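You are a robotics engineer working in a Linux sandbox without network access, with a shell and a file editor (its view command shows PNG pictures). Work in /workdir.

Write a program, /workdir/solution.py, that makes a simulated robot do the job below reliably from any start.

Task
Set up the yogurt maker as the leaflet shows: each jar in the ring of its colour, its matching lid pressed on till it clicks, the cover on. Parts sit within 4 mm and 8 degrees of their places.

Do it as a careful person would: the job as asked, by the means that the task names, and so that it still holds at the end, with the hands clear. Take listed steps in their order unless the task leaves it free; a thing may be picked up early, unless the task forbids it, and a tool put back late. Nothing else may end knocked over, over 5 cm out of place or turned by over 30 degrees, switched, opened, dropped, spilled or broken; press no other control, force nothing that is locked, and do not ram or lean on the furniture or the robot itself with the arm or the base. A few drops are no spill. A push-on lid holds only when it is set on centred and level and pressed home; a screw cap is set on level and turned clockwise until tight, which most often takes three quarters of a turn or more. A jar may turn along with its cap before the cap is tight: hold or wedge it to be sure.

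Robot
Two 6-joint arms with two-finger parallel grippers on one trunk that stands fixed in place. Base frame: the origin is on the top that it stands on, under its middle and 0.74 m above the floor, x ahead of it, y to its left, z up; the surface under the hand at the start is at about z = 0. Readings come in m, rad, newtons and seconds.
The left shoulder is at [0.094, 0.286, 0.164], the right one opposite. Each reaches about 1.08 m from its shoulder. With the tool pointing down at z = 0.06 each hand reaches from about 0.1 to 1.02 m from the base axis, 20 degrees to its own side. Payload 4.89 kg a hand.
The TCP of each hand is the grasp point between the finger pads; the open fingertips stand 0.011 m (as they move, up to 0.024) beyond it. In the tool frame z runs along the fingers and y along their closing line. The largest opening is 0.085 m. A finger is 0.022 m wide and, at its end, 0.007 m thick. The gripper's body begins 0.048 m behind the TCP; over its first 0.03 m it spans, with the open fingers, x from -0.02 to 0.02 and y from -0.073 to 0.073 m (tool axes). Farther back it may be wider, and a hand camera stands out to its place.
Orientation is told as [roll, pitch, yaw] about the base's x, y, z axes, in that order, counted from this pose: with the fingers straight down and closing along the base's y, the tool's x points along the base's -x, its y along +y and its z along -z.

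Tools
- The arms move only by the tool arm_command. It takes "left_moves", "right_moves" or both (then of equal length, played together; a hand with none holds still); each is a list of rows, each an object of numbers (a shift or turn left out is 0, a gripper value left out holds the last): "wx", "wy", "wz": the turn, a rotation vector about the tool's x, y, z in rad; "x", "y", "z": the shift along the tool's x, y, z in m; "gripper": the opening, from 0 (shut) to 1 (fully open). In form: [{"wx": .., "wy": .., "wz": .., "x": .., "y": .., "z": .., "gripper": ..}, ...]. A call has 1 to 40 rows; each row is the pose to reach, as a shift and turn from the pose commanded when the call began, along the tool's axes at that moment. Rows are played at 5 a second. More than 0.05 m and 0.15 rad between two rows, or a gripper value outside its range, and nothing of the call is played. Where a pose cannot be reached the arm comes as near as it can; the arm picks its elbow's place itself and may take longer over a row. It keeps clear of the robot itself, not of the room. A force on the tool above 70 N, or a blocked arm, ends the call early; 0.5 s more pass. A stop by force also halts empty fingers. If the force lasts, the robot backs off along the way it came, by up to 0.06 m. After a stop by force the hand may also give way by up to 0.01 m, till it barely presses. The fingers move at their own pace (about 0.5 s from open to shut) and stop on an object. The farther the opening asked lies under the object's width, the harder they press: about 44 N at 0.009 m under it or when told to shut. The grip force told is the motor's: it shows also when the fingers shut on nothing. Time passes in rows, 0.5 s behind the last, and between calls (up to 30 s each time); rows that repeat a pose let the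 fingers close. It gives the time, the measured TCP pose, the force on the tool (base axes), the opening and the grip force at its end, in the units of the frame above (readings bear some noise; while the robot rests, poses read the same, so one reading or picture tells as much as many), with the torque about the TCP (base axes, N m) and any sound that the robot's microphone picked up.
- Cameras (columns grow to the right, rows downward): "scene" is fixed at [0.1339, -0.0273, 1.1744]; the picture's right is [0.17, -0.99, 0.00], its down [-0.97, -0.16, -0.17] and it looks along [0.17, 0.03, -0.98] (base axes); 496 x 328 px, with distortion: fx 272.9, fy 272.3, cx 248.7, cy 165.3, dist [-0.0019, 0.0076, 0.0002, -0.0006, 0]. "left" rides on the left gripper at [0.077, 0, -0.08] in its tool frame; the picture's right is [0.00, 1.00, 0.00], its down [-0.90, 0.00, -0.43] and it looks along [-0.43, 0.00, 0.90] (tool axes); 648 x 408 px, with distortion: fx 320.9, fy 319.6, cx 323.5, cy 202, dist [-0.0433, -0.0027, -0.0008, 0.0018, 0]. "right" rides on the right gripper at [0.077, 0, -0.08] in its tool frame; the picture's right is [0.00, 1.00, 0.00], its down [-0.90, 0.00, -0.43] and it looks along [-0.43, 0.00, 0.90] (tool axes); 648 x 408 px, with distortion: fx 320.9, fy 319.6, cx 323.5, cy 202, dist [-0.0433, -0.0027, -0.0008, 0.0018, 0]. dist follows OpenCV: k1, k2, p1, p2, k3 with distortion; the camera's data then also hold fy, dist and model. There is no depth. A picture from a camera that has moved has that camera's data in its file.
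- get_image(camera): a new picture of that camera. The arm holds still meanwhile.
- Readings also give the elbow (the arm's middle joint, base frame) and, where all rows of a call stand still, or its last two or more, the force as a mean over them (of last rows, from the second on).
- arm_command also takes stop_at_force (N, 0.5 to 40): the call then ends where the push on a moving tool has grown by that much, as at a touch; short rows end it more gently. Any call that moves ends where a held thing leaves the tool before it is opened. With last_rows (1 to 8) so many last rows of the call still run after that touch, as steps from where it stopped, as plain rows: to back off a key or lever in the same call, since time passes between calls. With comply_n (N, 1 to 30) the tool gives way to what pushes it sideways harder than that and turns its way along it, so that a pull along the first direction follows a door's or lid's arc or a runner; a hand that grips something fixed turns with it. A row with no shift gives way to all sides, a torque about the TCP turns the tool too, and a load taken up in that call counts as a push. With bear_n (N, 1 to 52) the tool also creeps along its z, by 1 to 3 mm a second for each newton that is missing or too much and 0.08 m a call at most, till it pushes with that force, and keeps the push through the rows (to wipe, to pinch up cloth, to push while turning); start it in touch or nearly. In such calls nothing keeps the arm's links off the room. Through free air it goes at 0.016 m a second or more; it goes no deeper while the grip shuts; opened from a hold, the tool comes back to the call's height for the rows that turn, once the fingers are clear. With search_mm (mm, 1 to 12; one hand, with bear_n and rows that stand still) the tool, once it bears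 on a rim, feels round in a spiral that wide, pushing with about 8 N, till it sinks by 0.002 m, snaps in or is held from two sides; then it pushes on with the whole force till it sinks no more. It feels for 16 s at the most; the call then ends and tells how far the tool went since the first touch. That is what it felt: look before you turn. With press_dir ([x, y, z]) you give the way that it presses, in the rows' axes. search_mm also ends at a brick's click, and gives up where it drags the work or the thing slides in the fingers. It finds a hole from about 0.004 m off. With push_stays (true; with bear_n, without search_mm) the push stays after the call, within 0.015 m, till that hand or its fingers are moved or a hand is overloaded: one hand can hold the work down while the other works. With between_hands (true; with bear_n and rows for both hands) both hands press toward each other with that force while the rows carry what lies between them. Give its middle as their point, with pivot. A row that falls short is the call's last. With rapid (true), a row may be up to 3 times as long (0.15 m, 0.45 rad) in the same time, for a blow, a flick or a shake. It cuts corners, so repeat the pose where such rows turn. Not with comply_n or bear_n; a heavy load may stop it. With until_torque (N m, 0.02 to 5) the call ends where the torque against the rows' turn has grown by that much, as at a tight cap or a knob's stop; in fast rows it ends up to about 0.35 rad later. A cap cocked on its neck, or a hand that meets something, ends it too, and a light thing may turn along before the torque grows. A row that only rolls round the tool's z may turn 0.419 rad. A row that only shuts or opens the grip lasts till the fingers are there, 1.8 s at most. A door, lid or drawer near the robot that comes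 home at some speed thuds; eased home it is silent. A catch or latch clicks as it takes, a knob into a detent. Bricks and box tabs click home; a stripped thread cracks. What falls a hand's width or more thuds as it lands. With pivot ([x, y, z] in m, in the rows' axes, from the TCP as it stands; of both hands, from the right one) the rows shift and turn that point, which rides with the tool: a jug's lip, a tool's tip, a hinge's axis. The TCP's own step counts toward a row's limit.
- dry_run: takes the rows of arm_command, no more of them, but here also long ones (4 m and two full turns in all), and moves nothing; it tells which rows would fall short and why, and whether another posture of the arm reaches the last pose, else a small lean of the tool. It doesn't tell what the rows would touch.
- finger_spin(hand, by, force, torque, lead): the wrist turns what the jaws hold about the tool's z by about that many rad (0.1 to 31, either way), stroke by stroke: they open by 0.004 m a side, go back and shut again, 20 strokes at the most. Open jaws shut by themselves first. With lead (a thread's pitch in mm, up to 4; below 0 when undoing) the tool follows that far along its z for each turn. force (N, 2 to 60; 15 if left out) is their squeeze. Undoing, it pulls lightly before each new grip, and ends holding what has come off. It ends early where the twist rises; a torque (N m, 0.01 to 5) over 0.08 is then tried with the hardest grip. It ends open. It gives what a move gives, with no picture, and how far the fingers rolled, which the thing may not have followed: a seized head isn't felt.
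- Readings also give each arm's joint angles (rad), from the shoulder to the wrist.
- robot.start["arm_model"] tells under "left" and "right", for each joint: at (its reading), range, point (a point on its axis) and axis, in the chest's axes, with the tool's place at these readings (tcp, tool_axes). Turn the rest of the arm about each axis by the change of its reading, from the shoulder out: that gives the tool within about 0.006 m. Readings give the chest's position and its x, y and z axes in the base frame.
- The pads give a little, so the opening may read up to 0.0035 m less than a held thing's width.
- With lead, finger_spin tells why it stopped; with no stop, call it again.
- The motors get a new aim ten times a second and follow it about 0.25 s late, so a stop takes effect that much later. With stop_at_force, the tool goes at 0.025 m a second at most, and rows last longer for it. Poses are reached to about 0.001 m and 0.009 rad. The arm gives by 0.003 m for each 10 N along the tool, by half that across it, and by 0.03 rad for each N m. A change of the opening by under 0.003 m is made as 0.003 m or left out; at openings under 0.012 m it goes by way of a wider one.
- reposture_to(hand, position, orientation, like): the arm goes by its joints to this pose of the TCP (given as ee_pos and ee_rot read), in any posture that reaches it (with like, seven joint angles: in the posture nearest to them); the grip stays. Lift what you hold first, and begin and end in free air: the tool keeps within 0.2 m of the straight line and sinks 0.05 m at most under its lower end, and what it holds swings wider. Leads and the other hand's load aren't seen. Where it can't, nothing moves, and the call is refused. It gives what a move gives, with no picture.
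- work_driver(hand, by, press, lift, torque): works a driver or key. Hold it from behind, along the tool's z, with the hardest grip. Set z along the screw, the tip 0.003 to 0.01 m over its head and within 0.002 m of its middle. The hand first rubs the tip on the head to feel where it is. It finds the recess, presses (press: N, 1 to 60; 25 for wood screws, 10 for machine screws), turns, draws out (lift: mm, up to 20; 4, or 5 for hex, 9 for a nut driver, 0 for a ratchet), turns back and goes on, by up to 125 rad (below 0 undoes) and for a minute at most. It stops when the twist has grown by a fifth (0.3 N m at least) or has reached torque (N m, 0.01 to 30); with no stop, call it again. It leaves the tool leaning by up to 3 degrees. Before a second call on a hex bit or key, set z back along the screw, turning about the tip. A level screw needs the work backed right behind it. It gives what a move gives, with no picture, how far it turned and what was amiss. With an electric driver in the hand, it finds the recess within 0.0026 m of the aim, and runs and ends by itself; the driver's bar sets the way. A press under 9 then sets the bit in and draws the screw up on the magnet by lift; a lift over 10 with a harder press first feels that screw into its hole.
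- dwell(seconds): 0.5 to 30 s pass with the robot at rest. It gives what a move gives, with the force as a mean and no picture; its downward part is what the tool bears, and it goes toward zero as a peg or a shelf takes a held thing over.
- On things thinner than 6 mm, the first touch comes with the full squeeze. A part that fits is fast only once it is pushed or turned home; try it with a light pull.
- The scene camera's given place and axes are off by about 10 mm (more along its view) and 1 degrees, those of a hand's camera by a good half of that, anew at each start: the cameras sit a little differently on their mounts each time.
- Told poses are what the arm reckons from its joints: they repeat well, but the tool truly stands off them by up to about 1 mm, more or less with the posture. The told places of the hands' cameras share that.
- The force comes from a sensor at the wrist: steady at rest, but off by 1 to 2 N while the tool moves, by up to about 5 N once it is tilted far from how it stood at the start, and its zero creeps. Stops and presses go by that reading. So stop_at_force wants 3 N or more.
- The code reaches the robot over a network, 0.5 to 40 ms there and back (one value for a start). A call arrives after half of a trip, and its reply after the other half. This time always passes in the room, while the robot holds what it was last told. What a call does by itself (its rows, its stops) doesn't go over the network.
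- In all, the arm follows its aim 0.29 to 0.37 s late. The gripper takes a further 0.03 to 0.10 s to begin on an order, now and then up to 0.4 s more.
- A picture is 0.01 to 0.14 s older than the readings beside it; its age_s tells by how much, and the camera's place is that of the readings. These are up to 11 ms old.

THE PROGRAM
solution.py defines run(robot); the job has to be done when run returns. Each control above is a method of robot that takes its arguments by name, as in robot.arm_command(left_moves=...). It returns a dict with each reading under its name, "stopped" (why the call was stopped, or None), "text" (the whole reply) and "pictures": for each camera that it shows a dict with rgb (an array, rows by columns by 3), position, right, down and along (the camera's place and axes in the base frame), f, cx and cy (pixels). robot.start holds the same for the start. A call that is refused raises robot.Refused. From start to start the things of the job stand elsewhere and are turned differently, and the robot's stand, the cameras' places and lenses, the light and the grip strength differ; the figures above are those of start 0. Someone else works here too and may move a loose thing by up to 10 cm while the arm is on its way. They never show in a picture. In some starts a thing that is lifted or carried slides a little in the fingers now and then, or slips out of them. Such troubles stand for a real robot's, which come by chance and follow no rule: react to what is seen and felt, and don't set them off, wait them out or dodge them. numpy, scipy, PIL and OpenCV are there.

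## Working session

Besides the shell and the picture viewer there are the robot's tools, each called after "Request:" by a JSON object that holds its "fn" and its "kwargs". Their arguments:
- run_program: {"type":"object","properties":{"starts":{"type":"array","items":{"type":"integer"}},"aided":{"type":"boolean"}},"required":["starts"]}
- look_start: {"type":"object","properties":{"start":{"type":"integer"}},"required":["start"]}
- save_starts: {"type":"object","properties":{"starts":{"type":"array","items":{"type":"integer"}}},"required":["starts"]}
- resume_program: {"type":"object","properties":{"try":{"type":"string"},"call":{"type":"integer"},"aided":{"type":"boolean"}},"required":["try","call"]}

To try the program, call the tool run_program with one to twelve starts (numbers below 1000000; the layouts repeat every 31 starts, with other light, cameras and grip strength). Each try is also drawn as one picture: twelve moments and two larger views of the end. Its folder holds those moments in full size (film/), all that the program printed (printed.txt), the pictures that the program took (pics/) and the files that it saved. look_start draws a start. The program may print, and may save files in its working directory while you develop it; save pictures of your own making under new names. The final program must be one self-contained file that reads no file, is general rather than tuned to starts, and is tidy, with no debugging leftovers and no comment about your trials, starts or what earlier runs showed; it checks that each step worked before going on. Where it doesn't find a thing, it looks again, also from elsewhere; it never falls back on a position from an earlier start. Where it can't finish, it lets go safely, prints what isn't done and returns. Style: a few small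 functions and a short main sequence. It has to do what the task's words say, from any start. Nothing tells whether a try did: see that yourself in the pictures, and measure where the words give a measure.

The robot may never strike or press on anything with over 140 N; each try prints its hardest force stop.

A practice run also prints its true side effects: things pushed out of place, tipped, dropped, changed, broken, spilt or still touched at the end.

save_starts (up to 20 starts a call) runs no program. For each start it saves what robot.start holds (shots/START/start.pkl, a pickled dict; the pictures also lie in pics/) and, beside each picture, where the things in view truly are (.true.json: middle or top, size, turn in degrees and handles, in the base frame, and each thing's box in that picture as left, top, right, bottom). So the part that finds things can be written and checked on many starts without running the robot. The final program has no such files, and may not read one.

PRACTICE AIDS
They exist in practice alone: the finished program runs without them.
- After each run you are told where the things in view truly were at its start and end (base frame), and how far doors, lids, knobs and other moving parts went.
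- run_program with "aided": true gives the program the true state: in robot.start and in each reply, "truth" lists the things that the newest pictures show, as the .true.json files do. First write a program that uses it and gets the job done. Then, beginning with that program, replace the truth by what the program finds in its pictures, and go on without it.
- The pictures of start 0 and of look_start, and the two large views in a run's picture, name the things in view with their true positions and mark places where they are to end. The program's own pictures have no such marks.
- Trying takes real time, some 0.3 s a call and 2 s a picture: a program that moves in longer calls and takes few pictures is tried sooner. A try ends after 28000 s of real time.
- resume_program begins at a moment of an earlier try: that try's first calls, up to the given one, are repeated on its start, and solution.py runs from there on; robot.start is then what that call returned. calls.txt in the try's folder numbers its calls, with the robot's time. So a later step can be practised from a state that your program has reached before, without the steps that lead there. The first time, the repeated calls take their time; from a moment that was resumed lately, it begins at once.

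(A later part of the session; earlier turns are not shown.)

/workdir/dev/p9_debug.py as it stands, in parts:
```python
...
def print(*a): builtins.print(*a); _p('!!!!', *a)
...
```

Request:
{"fn": "run_program", "kwargs": {"starts": [148,149,150,151,152,153,154,155,156,157,158,159]}}

```text
start 148: the program ran to its end; ended at 443 s after 309 calls; force stops 0; side effects: none; picture: runs/029_start148/film.png
truly, at the start (base frame, m): yogurt maker base middle [0.326, -0.1, 0.029], turned -90.0 degrees; jar carrier middle [0.444, 0.26, 0.039], turned 24.0 degrees; strawberry yogurt jar middle [0.35, 0.061, 0.033], turned -103.0 degrees; blueberry yogurt jar middle [0.173, 0.245, 0.033], turned -174.0 degrees; lemon yogurt jar middle [0.258, 0.143, 0.033], turned -2.0 degrees; kiwi yogurt jar middle [0.087, 0.144, 0.033], turned -162.0 degrees; peach yogurt jar middle [0.254, 0.065, 0.033], turned -95.0 degrees; dome cover middle [0.499, -0.341, 0.043], turned -91.0 degrees; red jar lid middle [0.561, -0.066, 0.007], turned -129.0 degrees; purple jar lid middle [0.189, -0.373, 0.007], turned 151.0 degrees; yellow jar lid middle [0.141, 0.022, 0.007], turned -103.0 degrees; green jar lid middle [0.292, -0.474, 0.007], turned 41.0 degrees; orange jar lid middle [0.329, -0.366, 0.007], turned -133.0 degrees; leaflet middle [0.721, -0.12, 0.133], turned -90.0 degrees
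truly, at the end (base frame, m): yogurt maker base middle [0.326, -0.1, 0.029], turned -90.0 degrees; jar carrier middle [0.32, -0.1, 0.065], turned -90.0 degrees; strawberry yogurt jar middle [0.263, -0.101, 0.059], turned -147.0 degrees; blueberry yogurt jar middle [0.307, -0.162, 0.059], turned -170.0 degrees; lemon yogurt jar middle [0.377, -0.138, 0.059], turned -106.0 degrees; kiwi yogurt jar middle [0.378, -0.064, 0.059], turned 169.0 degrees; peach yogurt jar middle [0.306, -0.04, 0.059], turned -16.0 degrees; dome cover middle [0.326, -0.1, 0.093], turned -69.0 degrees; red jar lid middle [0.263, -0.101, 0.089], turned -124.0 degrees; purple jar lid middle [0.307, -0.162, 0.089], turned -2.0 degrees; yellow jar lid middle [0.377, -0.138, 0.089], turned -73.0 degrees; green jar lid middle [0.378, -0.064, 0.089], turned 98.0 degrees; orange jar lid middle [0.306, -0.04, 0.089], turned -160.0 degrees
red jar: it is not where it was
The yogurt maker is set up.

start 149: the program ran to its end; ended at 397 s after 290 calls; force stops 0; side effects: none; picture: runs/029_start149/film.png
truly, at the start (base frame, m): yogurt maker base middle [0.326, -0.1, 0.029], turned -90.0 degrees; jar carrier middle [0.455, 0.135, 0.039], turned -86.0 degrees; strawberry yogurt jar middle [0.174, 0.307, 0.033], turned -176.0 degrees; blueberry yogurt jar middle [0.279, 0.078, 0.033], turned 34.0 degrees; lemon yogurt jar middle [0.151, 0.076, 0.033], turned 128.0 degrees; kiwi yogurt jar middle [0.258, 0.196, 0.033], turned 28.0 degrees; peach yogurt jar middle [0.146, -0.017, 0.033], turned 173.0 degrees; dome cover middle [0.461, -0.367, 0.043], turned -81.0 degrees; red jar lid middle [0.494, -0.141, 0.007], turned -66.0 degrees; purple jar lid middle [0.135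, -0.264, 0.007], turned 88.0 degrees; yellow jar lid middle [0.228, -0.28, 0.007], turned 105.0 degrees; green jar lid middle [0.251, -0.481, 0.007], turned -140.0 degrees; orange jar lid middle [0.159, -0.111, 0.007], turned 67.0 degrees; leaflet middle [0.717, -0.014, 0.133], turned -91.0 degrees
truly, at the end (base frame, m): yogurt maker base middle [0.326, -0.1, 0.029], turned -90.0 degrees; jar carrier middle [0.321, -0.1, 0.065], turned -89.0 degrees; strawberry yogurt jar middle [0.263, -0.102, 0.059], turned 95.0 degrees; blueberry yogurt jar middle [0.309, -0.161, 0.059], turned 80.0 degrees; lemon yogurt jar middle [0.378, -0.137, 0.059], turned 29.0 degrees; kiwi yogurt jar middle [0.378, -0.063, 0.059], turned -3.0 degrees; peach yogurt jar middle [0.306, -0.04, 0.059], turned -146.0 degrees; dome cover middle [0.326, -0.1, 0.093], turned -35.0 degrees; red jar lid middle [0.263, -0.102, 0.089], turned 114.0 degrees; purple jar lid middle [0.309, -0.161, 0.089], turned 44.0 degrees; yellow jar lid middle [0.378, -0.137, 0.089], turned 138.0 degrees; green jar lid middle [0.378, -0.063, 0.089], turned -82.0 degrees; orange jar lid middle [0.306, -0.04, 0.089], turned 40.0 degrees
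The yogurt maker is set up.

start 150: the program ran to its end; ended at 421 s after 301 calls; force stops 0; side effects: none; picture: runs/029_start150/film.png
truly, at the start (base frame, m): yogurt maker base middle [0.302, -0.011, 0.029], turned -89.0 degrees; jar carrier middle [0.48, 0.272, 0.039], turned -107.0 degrees; strawberry yogurt jar middle [0.309, 0.168, 0.033], turned -73.0 degrees; blueberry yogurt jar middle [0.212, 0.422, 0.033], turned 93.0 degrees; lemon yogurt jar middle [0.271, 0.332, 0.033], turned -9.0 degrees; kiwi yogurt jar middle [0.175, 0.324, 0.033], turned 48.0 degrees; peach yogurt jar middle [0.182, 0.153, 0.033], turned -70.0 degrees; dome cover middle [0.477, -0.273, 0.043], turned -91.0 degrees; red jar lid middle [0.387, -0.435, 0.007], turned 82.0 degrees; purple jar lid middle [0.189, -0.172, 0.007], turned 89.0 degrees; yellow jar lid middle [0.129, -0.041, 0.007], turned -143.0 degrees; green jar lid middle [0.206, -0.346, 0.007], turned 97.0 degrees; orange jar lid middle [0.283, -0.336, 0.007], turned 101.0 degrees; leaflet middle [0.705, -0.035, 0.133], turned -90.0 degrees
truly, at the end (base frame, m): yogurt maker base middle [0.302, -0.011, 0.029], turned -89.0 degrees; jar carrier middle [0.295, -0.011, 0.065], turned -90.0 degrees; strawberry yogurt jar middle [0.238, -0.01, 0.059], turned -134.0 degrees; blueberry yogurt jar middle [0.283, -0.07, 0.059], turned -149.0 degrees; lemon yogurt jar middle [0.352, -0.047, 0.059], turned -112.0 degrees; kiwi yogurt jar middle [0.352, 0.026, 0.059], turned -27.0 degrees; peach yogurt jar middle [0.282, 0.05, 0.059], turned -29.0 degrees; dome cover middle [0.302, -0.011, 0.093], turned -92.0 degrees; red jar lid middle [0.238, -0.01, 0.089], turned 101.0 degrees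; purple jar lid middle [0.283, -0.07, 0.089], turned 47.0 degrees; yellow jar lid middle [0.352, -0.047, 0.089], turned 136.0 degrees; green jar lid middle [0.352, 0.026, 0.089], turned -91.0 degrees; orange jar lid middle [0.282, 0.05, 0.089], turned 98.0 degrees
cover: it slipped out of the fingers
The yogurt maker is set up.

start 151: the program ran to its end; ended at 409 s after 295 calls; force stops 0; side effects: none; picture: runs/029_start151/film.png
truly, at the start (base frame, m): yogurt maker base middle [0.326, -0.05, 0.029], turned -90.0 degrees; jar carrier middle [0.445, 0.201, 0.039], turned -71.0 degrees; strawberry yogurt jar middle [0.277, 0.136, 0.033], turned -113.0 degrees; blueberry yogurt jar middle [0.157, 0.316, 0.033], turned 175.0 degrees; lemon yogurt jar middle [0.194, 0.229, 0.033], turned -138.0 degrees; kiwi yogurt jar middle [0.253, 0.356, 0.033], turned -132.0 degrees; peach yogurt jar middle [0.128, -0.041, 0.033], turned -78.0 degrees; dome cover middle [0.481, -0.342, 0.043], turned -92.0 degrees; red jar lid middle [0.122, -0.215, 0.007], turned -154.0 degrees; purple jar lid middle [0.276, -0.305, 0.007], turned -168.0 degrees; yellow jar lid middle [0.146, -0.131, 0.007], turned 96.0 degrees; orange jar lid middle [0.526, 0.023, 0.007], turned 13.0 degrees; leaflet middle [0.711, -0.043, 0.133], turned -87.0 degrees
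truly, at the end (base frame, m): yogurt maker base middle [0.326, -0.05, 0.029], turned -90.0 degrees; jar carrier middle [0.319, -0.05, 0.065], turned -90.0 degrees; strawberry yogurt jar middle [0.262, -0.05, 0.059], turned -158.0 degrees; blueberry yogurt jar middle [0.306, -0.109, 0.059], turned 134.0 degrees; lemon yogurt jar middle [0.377, -0.087, 0.059], turned 118.0 degrees; kiwi yogurt jar middle [0.377, -0.014, 0.059], turned -164.0 degrees; peach yogurt jar middle [0.306, 0.011, 0.059], turned -15.0 degrees; dome cover middle [0.326, -0.05, 0.093], turned -48.0 degrees; red jar lid middle [0.262, -0.05, 0.089], turned -87.0 degrees; purple jar lid middle [0.306, -0.109, 0.089], turned 151.0 degrees; yellow jar lid middle [0.377, -0.087, 0.089], turned 129.0 degrees; green jar lid middle [0.377, -0.014, 0.089], turned -177.0 degrees; orange jar lid middle [0.306, 0.011, 0.089], turned -59.0 degrees
The yogurt maker is set up.

start 152: the program ran to its end; ended at 391 s after 278 calls; force stops 0; side effects: none; picture: runs/029_start152/film.png
truly, at the start (base frame, m): yogurt maker base middle [0.331, 0.016, 0.029], turned -175.0 degrees; jar carrier middle [0.514, 0.407, 0.039], turned 94.0 degrees; strawberry yogurt jar middle [0.538, 0.047, 0.033], turned -132.0 degrees; blueberry yogurt jar middle [0.341, 0.184, 0.033], turned -155.0 degrees; lemon yogurt jar middle [0.359, 0.324, 0.033], turned 179.0 degrees; kiwi yogurt jar middle [0.203, 0.209, 0.033], turned 179.0 degrees; peach yogurt jar middle [0.322, 0.45, 0.033], turned 36.0 degrees; dome cover middle [0.482, -0.268, 0.043], turned -91.0 degrees; red jar lid middle [0.325, -0.215, 0.007], turned -160.0 degrees; purple jar lid middle [0.206, -0.381, 0.007], turned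 120.0 degrees; yellow jar lid middle [0.14, -0.102, 0.007], turned 39.0 degrees; green jar lid middle [0.093, -0.281, 0.007], turned 109.0 degrees; orange jar lid middle [0.305, -0.351, 0.007], turned -157.0 degrees; leaflet middle [0.703, 0.017, 0.133], turned -90.0 degrees
truly, at the end (base frame, m): yogurt maker base middle [0.331, 0.016, 0.029], turned -175.0 degrees; jar carrier middle [0.33, 0.021, 0.065], turned -176.0 degrees; strawberry yogurt jar middle [0.327, 0.078, 0.059], turned 165.0 degrees; blueberry yogurt jar middle [0.269, 0.03, 0.059], turned -140.0 degrees; lemon yogurt jar middle [0.299, -0.038, 0.059], turned 57.0 degrees; kiwi yogurt jar middle [0.372, -0.032, 0.059], turned 175.0 degrees; peach yogurt jar middle [0.39, 0.039, 0.059], turned 13.0 degrees; dome cover middle [0.332, 0.016, 0.093], turned -91.0 degrees; red jar lid middle [0.327, 0.078, 0.089], turned -179.0 degrees; purple jar lid middle [0.269, 0.03, 0.089], turned -118.0 degrees; yellow jar lid middle [0.299, -0.038, 0.089], turned -15.0 degrees; green jar lid middle [0.372, -0.032, 0.089], turned 126.0 degrees; orange jar lid middle [0.39, 0.039, 0.089], turned -67.0 degrees
The yogurt maker is set up.

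start 153: the program ran to its end; ended at 459 s after 322 calls; force stops 0; side effects: none; picture: runs/029_start153/film.png
truly, at the start (base frame, m): yogurt maker base middle [0.345, -0.117, 0.029], turned -87.0 degrees; jar carrier middle [0.463, 0.148, 0.039], turned -71.0 degrees; strawberry yogurt jar middle [0.112, 0.025, 0.033], turned 61.0 degrees; blueberry yogurt jar middle [0.458, 0.343, 0.033], turned -41.0 degrees; lemon yogurt jar middle [0.295, 0.228, 0.033], turned 75.0 degrees; kiwi yogurt jar middle [0.353, 0.36, 0.033], turned -134.0 degrees; peach yogurt jar middle [0.209, 0.159, 0.033], turned -104.0 degrees; dome cover middle [0.479, -0.402, 0.043], turned -85.0 degrees; red jar lid middle [0.523, -0.054, 0.007], turned 131.0 degrees; purple jar lid middle [0.008, -0.26, 0.007], turned -57.0 degrees; yellow jar lid middle [0.114, -0.169, 0.007], turned -27.0 degrees; green jar lid middle [0.213, -0.481, 0.007], turned 157.0 degrees; orange jar lid middle [0.29, -0.308, 0.007], turned 53.0 degrees; leaflet middle [0.707, -0.144, 0.133], turned -88.0 degrees
truly, at the end (base frame, m): yogurt maker base middle [0.345, -0.117, 0.029], turned -87.0 degrees; jar carrier middle [0.339, -0.118, 0.065], turned -87.0 degrees; strawberry yogurt jar middle [0.282, -0.121, 0.059], turned -165.0 degrees; blueberry yogurt jar middle [0.328, -0.178, 0.059], turned -146.0 degrees; lemon yogurt jar middle [0.397, -0.153, 0.059], turned 64.0 degrees; kiwi yogurt jar middle [0.395, -0.078, 0.059], turned 30.0 degrees; peach yogurt jar middle [0.324, -0.058, 0.059], turned -112.0 degrees; dome cover middle [0.346, -0.118, 0.093], turned -40.0 degrees; red jar lid middle [0.282, -0.121, 0.089], turned 156.0 degrees; purple jar lid middle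 [0.328, -0.178, 0.089], turned -73.0 degrees; yellow jar lid middle [0.397, -0.153, 0.089], turned 6.0 degrees; green jar lid middle [0.395, -0.078, 0.089], turned 150.0 degrees; orange jar lid middle [0.324, -0.058, 0.089], turned 51.0 degrees
green jar: it slipped out of the fingers
The yogurt maker is set up.

start 154: the program ran to its end; ended at 431 s after 296 calls; force stops 0; side effects: none; picture: runs/029_start154/film.png
truly, at the start (base frame, m): yogurt maker base middle [0.434, 0.033, 0.029], turned 4.0 degrees; jar carrier middle [0.394, 0.443, 0.039], turned 17.0 degrees; strawberry yogurt jar middle [0.021, 0.138, 0.033], turned 161.0 degrees; lemon yogurt jar middle [0.506, 0.233, 0.033], turned -179.0 degrees; kiwi yogurt jar middle [0.312, 0.279, 0.033], turned -76.0 degrees; peach yogurt jar middle [0.136, 0.099, 0.033], turned 137.0 degrees; dome cover middle [0.484, -0.209, 0.043], turned -89.0 degrees; red jar lid middle [0.254, -0.115, 0.007], turned -52.0 degrees; purple jar lid middle [0.255, -0.224, 0.007], turned 8.0 degrees; yellow jar lid middle [0.135, -0.276, 0.007], turned 120.0 degrees; green jar lid middle [0.259, 0.061, 0.007], turned -110.0 degrees; orange jar lid middle [0.076, -0.105, 0.007], turned 107.0 degrees; leaflet middle [0.715, 0.039, 0.133], turned -88.0 degrees
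truly, at the end (base frame, m): yogurt maker base middle [0.434, 0.033, 0.029], turned 4.0 degrees; jar carrier middle [0.434, 0.027, 0.065], turned 4.0 degrees; strawberry yogurt jar middle [0.439, -0.029, 0.059], turned 125.0 degrees; blueberry yogurt jar middle [0.495, 0.018, 0.059], turned -152.0 degrees; lemon yogurt jar middle [0.468, 0.085, 0.059], turned -166.0 degrees; kiwi yogurt jar middle [0.393, 0.082, 0.059], turned -14.0 degrees; peach yogurt jar middle [0.376, 0.01, 0.059], turned -156.0 degrees; dome cover middle [0.434, 0.033, 0.093], turned -66.0 degrees; red jar lid middle [0.439, -0.029, 0.089], turned -70.0 degrees; purple jar lid middle [0.495, 0.018, 0.089], turned -27.0 degrees; yellow jar lid middle [0.468, 0.085, 0.089], turned -115.0 degrees; green jar lid middle [0.393, 0.082, 0.089], turned -115.0 degrees; orange jar lid middle [0.376, 0.01, 0.089], turned 61.0 degrees
The yogurt maker is set up.

start 155: the program ran to its end; ended at 391 s after 281 calls; force stops 0; side effects: none; picture: runs/029_start155/film.png
truly, at the start (base frame, m): yogurt maker base middle [0.328, 0.01, 0.029], turned -91.0 degrees; jar carrier middle [0.481, 0.264, 0.039], turned 89.0 degrees; strawberry yogurt jar middle [0.331, 0.215, 0.033], turned -102.0 degrees; blueberry yogurt jar middle [0.338, 0.438, 0.033], turned 142.0 degrees; lemon yogurt jar middle [0.201, 0.362, 0.033], turned -81.0 degrees; kiwi yogurt jar middle [0.094, 0.175, 0.033], turned -178.0 degrees; peach yogurt jar middle [0.147, 0.046, 0.033], turned -122.0 degrees; dome cover middle [0.486, -0.279, 0.043], turned -87.0 degrees; red jar lid middle [0.274, -0.151, 0.007], turned -154.0 degrees; purple jar lid middle [0.17, -0.274, 0.007], turned 87.0 degrees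; yellow jar lid middle [0.229, -0.37, 0.007], turned 50.0 degrees; green jar lid middle [0.284, -0.261, 0.007], turned -4.0 degrees; orange jar lid middle [0.147, -0.055, 0.007], turned -113.0 degrees; leaflet middle [0.712, -0.026, 0.133], turned -91.0 degrees
truly, at the end (base frame, m): yogurt maker base middle [0.328, 0.01, 0.029], turned -91.0 degrees; jar carrier middle [0.322, 0.01, 0.065], turned -91.0 degrees; strawberry yogurt jar middle [0.264, 0.011, 0.059], turned -148.0 degrees; blueberry yogurt jar middle [0.307, -0.05, 0.059], turned 100.0 degrees; lemon yogurt jar middle [0.378, -0.029, 0.059], turned -50.0 degrees; kiwi yogurt jar middle [0.379, 0.045, 0.059], turned 167.0 degrees; peach yogurt jar middle [0.309, 0.07, 0.059], turned -82.0 degrees; dome cover middle [0.327, 0.01, 0.093], turned -87.0 degrees; red jar lid middle [0.264, 0.011, 0.089], turned -87.0 degrees; purple jar lid middle [0.307, -0.05, 0.089], turned 45.0 degrees; yellow jar lid middle [0.378, -0.029, 0.089], turned 58.0 degrees; green jar lid middle [0.379, 0.045, 0.089], turned 98.0 degrees; orange jar lid middle [0.309, 0.07, 0.089], turned -119.0 degrees
The yogurt maker is set up.

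start 156: the program ran to its end; ended at 428 s after 293 calls; force stops 0; side effects: none; picture: runs/029_start156/film.png
truly, at the start (base frame, m): yogurt maker base middle [0.325, 0.024, 0.029], turned -91.0 degrees; jar carrier middle [0.527, 0.364, 0.039], turned 27.0 degrees; strawberry yogurt jar middle [0.103, 0.064, 0.033], turned -99.0 degrees; blueberry yogurt jar middle [0.323, 0.316, 0.033], turned 78.0 degrees; lemon yogurt jar middle [0.198, 0.402, 0.033], turned 56.0 degrees; kiwi yogurt jar middle [0.273, 0.221, 0.033], turned 160.0 degrees; peach yogurt jar middle [0.519, 0.097, 0.033], turned -116.0 degrees; dome cover middle [0.42, -0.276, 0.043], turned -99.0 degrees; red jar lid middle [0.049, -0.15, 0.007], turned -138.0 degrees; purple jar lid middle [0.095, -0.266, 0.007], turned -164.0 degrees; yellow jar lid middle [0.246, -0.181, 0.007], turned 42.0 degrees; green jar lid middle [0.396, -0.467, 0.007], turned -50.0 degrees; orange jar lid middle [0.519, -0.007, 0.007], turned -139.0 degrees; leaflet middle [0.709, -0.022, 0.133], turned -92.0 degrees
truly, at the end (base frame, m): yogurt maker base middle [0.325, 0.024, 0.029], turned -91.0 degrees; jar carrier middle [0.319, 0.024, 0.065], turned -91.0 degrees; strawberry yogurt jar middle [0.263, 0.025, 0.059], turned 102.0 degrees; blueberry yogurt jar middle [0.304, -0.035, 0.059], turned 62.0 degrees; lemon yogurt jar middle [0.374, -0.014, 0.059], turned -118.0 degrees; kiwi yogurt jar middle [0.376, 0.059, 0.059], turned 128.0 degrees; peach yogurt jar middle [0.308, 0.084, 0.059], turned -15.0 degrees; dome cover middle [0.325, 0.024, 0.093], turned -54.0 degrees; red jar lid middle [0.263, 0.025, 0.089], turned 130.0 degrees; purple jar lid middle [0.304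, -0.035, 0.089], turned 152.0 degrees; yellow jar lid middle [0.374, -0.014, 0.089], turned 72.0 degrees; green jar lid middle [0.376, 0.059, 0.089], turned -82.0 degrees; orange jar lid middle [0.308, 0.084, 0.089], turned -33.0 degrees
The yogurt maker is set up.

start 157: the program ran to its end; ended at 410 s after 285 calls; force stops 0; side effects: none; picture: runs/029_start157/film.png
truly, at the start (base frame, m): yogurt maker base middle [0.41, -0.007, 0.029], turned 88.0 degrees; jar carrier middle [0.454, 0.245, 0.039], turned 1.0 degrees; strawberry yogurt jar middle [0.183, 0.029, 0.033], turned -146.0 degrees; blueberry yogurt jar middle [0.463, 0.459, 0.033], turned 39.0 degrees; lemon yogurt jar middle [0.282, 0.393, 0.033], turned -164.0 degrees; kiwi yogurt jar middle [0.219, 0.273, 0.033], turned -79.0 degrees; peach yogurt jar middle [0.201, 0.163, 0.033], turned -105.0 degrees; dome cover middle [0.468, -0.273, 0.043], turned -84.0 degrees; red jar lid middle [0.183, -0.079, 0.007], turned 175.0 degrees; purple jar lid middle [0.173, -0.33, 0.007], turned 168.0 degrees; yellow jar lid middle [0.206, -0.256, 0.007], turned 93.0 degrees; green jar lid middle [0.083, -0.163, 0.007], turned -118.0 degrees; orange jar lid middle [0.25, -0.169, 0.007], turned 2.0 degrees; leaflet middle [0.72, -0.012, 0.133], turned -91.0 degrees
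truly, at the end (base frame, m): yogurt maker base middle [0.411, -0.007, 0.029], turned 88.0 degrees; jar carrier middle [0.417, -0.007, 0.065], turned 87.0 degrees; strawberry yogurt jar middle [0.474, -0.011, 0.059], turned 144.0 degrees; blueberry yogurt jar middle [0.435, 0.053, 0.059], turned -95.0 degrees; lemon yogurt jar middle [0.363, 0.034, 0.059], turned -2.0 degrees; kiwi yogurt jar middle [0.358, -0.041, 0.059], turned -93.0 degrees; peach yogurt jar middle [0.428, -0.067, 0.059], turned -67.0 degrees; dome cover middle [0.411, -0.006, 0.093], turned -84.0 degrees; red jar lid middle [0.474, -0.011, 0.089], turned -120.0 degrees; purple jar lid middle [0.435, 0.053, 0.089], turned 169.0 degrees; yellow jar lid middle [0.363, 0.034, 0.089], turned 120.0 degrees; green jar lid middle [0.358, -0.041, 0.089], turned -18.0 degrees; orange jar lid middle [0.428, -0.067, 0.089], turned -4.0 degrees
The yogurt maker is set up.

start 158: the program ran to its end; ended at 427 s after 282 calls; force stops 0; side effects: none; picture: runs/029_start158/film.png
truly, at the start (base frame, m): yogurt maker base middle [0.276, 0.0, 0.029], turned -90.0 degrees; jar carrier middle [0.382, 0.295, 0.039], turned -78.0 degrees; strawberry yogurt jar middle [0.51, -0.014, 0.033], turned -80.0 degrees; blueberry yogurt jar middle [0.303, 0.498, 0.033], turned -157.0 degrees; lemon yogurt jar middle [0.208, 0.239, 0.033], turned -100.0 degrees; peach yogurt jar middle [0.178, 0.325, 0.033], turned 146.0 degrees; dome cover middle [0.397, -0.308, 0.043], turned -129.0 degrees; red jar lid middle [0.428, -0.016, 0.007], turned 91.0 degrees; purple jar lid middle [0.051, -0.107, 0.007], turned -124.0 degrees; yellow jar lid middle [0.118, 0.029, 0.007], turned -67.0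 degrees; green jar lid middle [0.201, -0.37, 0.007], turned 107.0 degrees; orange jar lid middle [0.181, -0.264, 0.007], turned -95.0 degrees; leaflet middle [0.662, 0.021, 0.133], turned -90.0 degrees
truly, at the end (base frame, m): yogurt maker base middle [0.276, 0.0, 0.029], turned -90.0 degrees; jar carrier middle [0.27, 0.0, 0.065], turned -90.0 degrees; strawberry yogurt jar middle [0.214, 0.001, 0.059], turned -101.0 degrees; blueberry yogurt jar middle [0.257, -0.06, 0.059], turned 47.0 degrees; lemon yogurt jar middle [0.328, -0.036, 0.059], turned 176.0 degrees; kiwi yogurt jar middle [0.327, 0.038, 0.059], turned 0.0 degrees; peach yogurt jar middle [0.256, 0.06, 0.059], turned 142.0 degrees; dome cover middle [0.276, -0.001, 0.093], turned -84.0 degrees; red jar lid middle [0.214, 0.001, 0.089], turned 91.0 degrees; purple jar lid middle [0.257, -0.06, 0.089], turned -119.0 degrees; yellow jar lid middle [0.328, -0.036, 0.089], turned 64.0 degrees; green jar lid middle [0.327, 0.038, 0.089], turned 73.0 degrees; orange jar lid middle [0.256, 0.06, 0.089], turned -100.0 degrees
The yogurt maker is set up.

start 159: the program ran to its end; ended at 428 s after 288 calls; force stops 0; side effects: none; picture: runs/029_start159/film.png
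truly, at the start (base frame, m): yogurt maker base middle [0.336, -0.071, 0.029], turned -94.0 degrees; jar carrier middle [0.421, 0.398, 0.039], turned -13.0 degrees; strawberry yogurt jar middle [0.278, 0.223, 0.033], turned 84.0 degrees; blueberry yogurt jar middle [0.247, 0.397, 0.033], turned 69.0 degrees; lemon yogurt jar middle [0.508, 0.072, 0.033], turned -45.0 degrees; kiwi yogurt jar middle [0.177, 0.215, 0.033], turned 1.0 degrees; peach yogurt jar middle [0.514, 0.171, 0.033], turned -7.0 degrees; dome cover middle [0.552, -0.334, 0.043], turned 20.0 degrees; red jar lid middle [0.24, -0.42, 0.007], turned 77.0 degrees; purple jar lid middle [0.105, -0.015, 0.007], turned -144.0 degrees; yellow jar lid middle [0.309, -0.266, 0.007], turned 57.0 degrees; green jar lid middle [0.143, -0.207, 0.007], turned -163.0 degrees; orange jar lid middle [0.339, -0.366, 0.007], turned 42.0 degrees; leaflet middle [0.707, 0.065, 0.133], turned -92.0 degrees
truly, at the end (base frame, m): yogurt maker base middle [0.336, -0.071, 0.029], turned -94.0 degrees; jar carrier middle [0.33, -0.071, 0.065], turned -94.0 degrees; strawberry yogurt jar middle [0.274, -0.067, 0.059], turned 13.0 degrees; blueberry yogurt jar middle [0.313, -0.13, 0.059], turned -177.0 degrees; lemon yogurt jar middle [0.385, -0.111, 0.059], turned -108.0 degrees; kiwi yogurt jar middle [0.391, -0.038, 0.059], turned -34.0 degrees; peach yogurt jar middle [0.321, -0.009, 0.059], turned 74.0 degrees; dome cover middle [0.336, -0.071, 0.093], turned 64.0 degrees; red jar lid middle [0.274, -0.067, 0.089], turned 118.0 degrees; purple jar lid middle [0.313, -0.13, 0.089], turned 127.0 degrees; yellow jar lid middle [0.385, -0.111, 0.089], turned 86.0 degrees; green jar lid middle [0.391, -0.038,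 0.089], turned -64.0 degrees; orange jar lid middle [0.321, -0.009, 0.089], turned 33.0 degrees
red lid: it is not where it was
The yogurt maker is set up.
```

```bash
cd /workdir; python3 - <<'E'
import numpy as np
# base x y yaw | carrier yaw | jars red purple yellow green orange | cover   (mm, deg; true end values)
R={148:(326,-100,-90,-90,263,-101,307,-162,377,-138,378,-64,306,-40,326,-100),
149:(326,-100,-90,-89,263,-102,309,-161,378,-137,378,-63,306,-40,326,-100),
150:(302,-11,-89,-90,238,-10,283,-70,352,-47,352,26,282,50,302,-11),
151:(326,-50,-90,-90,262,-50,306,-109,377,-87,377,-14,306,11,326,-50),
152:(331,16,-175,-176,327,78,269,30,299,-38,372,-32,390,39,332,16),
153:(345,-117,-87,-87,282,-121,328,-178,397,-153,395,-78,324,-58,346,-118),
154:(434,33,4,4,439,-29,495,18,468,85,393,82,376,10,434,33),
155:(328,10,-91,-91,264,11,307,-50,378,-29,379,45,309,70,327,10),
156:(325,24,-91,-91,263,25,304,-35,374,-14,376,59,308,84,325,24),
157:(411,-7,88,87,474,-11,435,53,363,34,358,-41,428,-67,411,-6),
158:(276,0,-90,-90,214,1,257,-60,328,-36,327,38,256,60,276,-1),
159:(336,-71,-94,-94,274,-67,313,-130,385,-111,391,-38,321,-9,336,-71)}
for s,r in R.items():
    b=np.array(r[:2]); a=np.radians(r[2]-90+72*np.arange(5)); J=np.reshape(r[4:14],(5,2))
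    print(s,'worst jar mm',np.linalg.norm(J-b-63*np.c_[np.cos(a),np.sin(a)],axis=1).max().round(1),'carrier deg',r[3]-r[2],'cover mm',np.linalg.norm(r[14:]-b).round(1))
E
cmp solution.py runs/029_start159/solution.py && echo "solution.py is the file that was run"; cp solution.py dev/good_029.py
```

```text
148 worst jar mm 2.1 carrier deg 0 cover mm 0.0
149 worst jar mm 2.7 carrier deg 1 cover mm 0.0
150 worst jar mm 2.3 carrier deg -1 cover mm 0.0
151 worst jar mm 1.2 carrier deg 0 cover mm 0.0
152 worst jar mm 1.9 carrier deg -1 cover mm 1.0
153 worst jar mm 1.9 carrier deg 0 cover mm 1.4
154 worst jar mm 1.6 carrier deg 0 cover mm 0.0
155 worst jar mm 1.3 carrier deg 0 cover mm 1.0
156 worst jar mm 1.4 carrier deg 0 cover mm 0.0
157 worst jar mm 2.8 carrier deg -1 cover mm 1.0
158 worst jar mm 1.5 carrier deg 0 cover mm 1.0
159 worst jar mm 1.6 carrier deg 0 cover mm 0.0
solution.py is the file that was run
```

View /workdir/runs/029_start153/film.png

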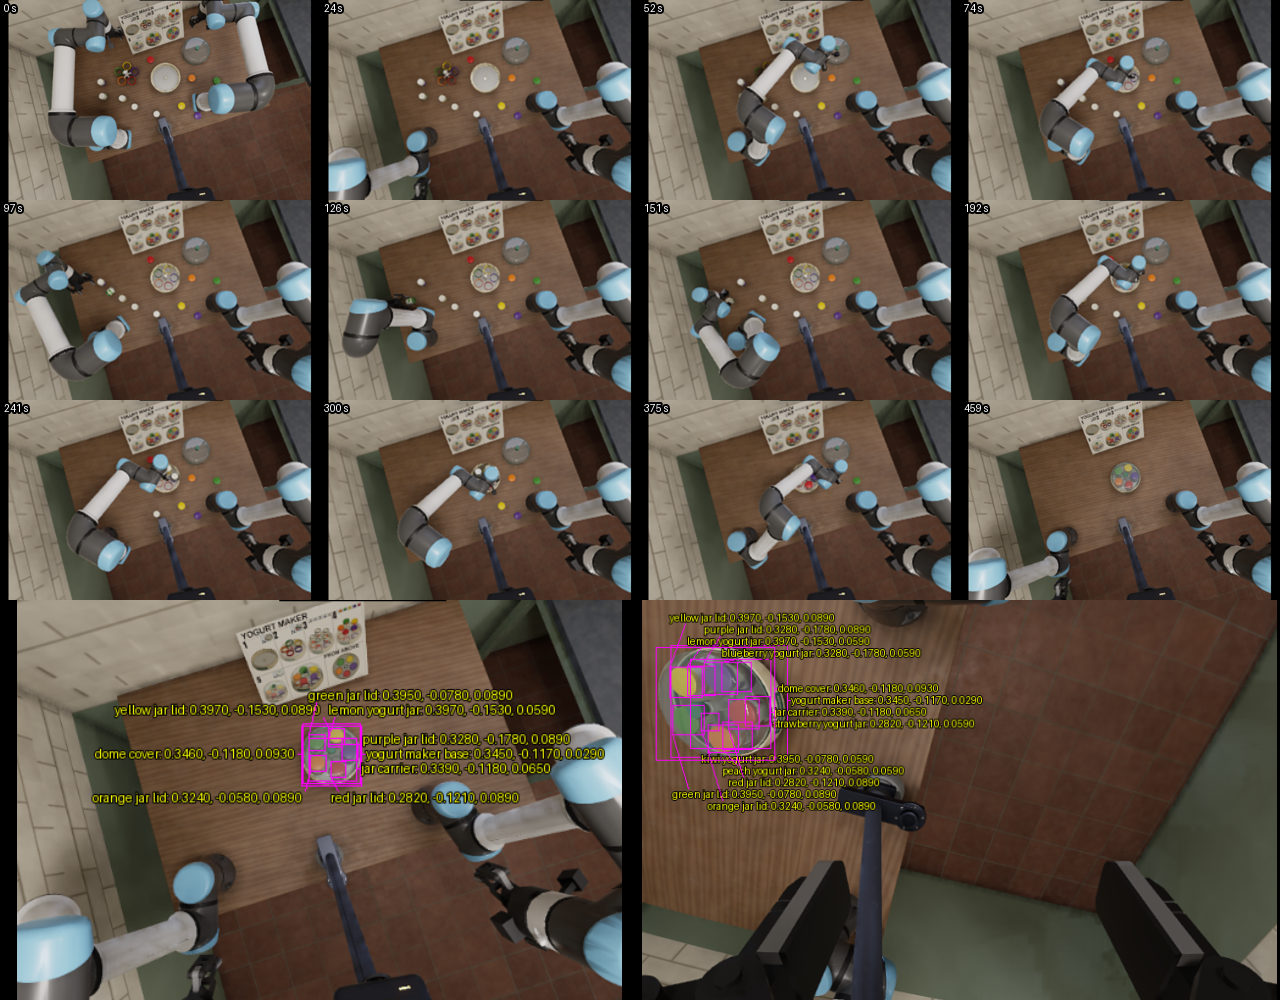

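```bash
cd /workdir && cmp solution.py dev/good_029.py && echo identical && python3 -m py_compile solution.py && echo compiles && wc -l solution.py && grep -nE "open\(|pickle|truth|imwrite|np\.load|\.save\(" solution.py; ls runs | tail -12
```

```text
identical
compiles
1164 solution.py
029_start148
029_start149
029_start150
029_start151
029_start152
029_start153
029_start154
029_start155
029_start156
029_start157
029_start158
029_start159
```

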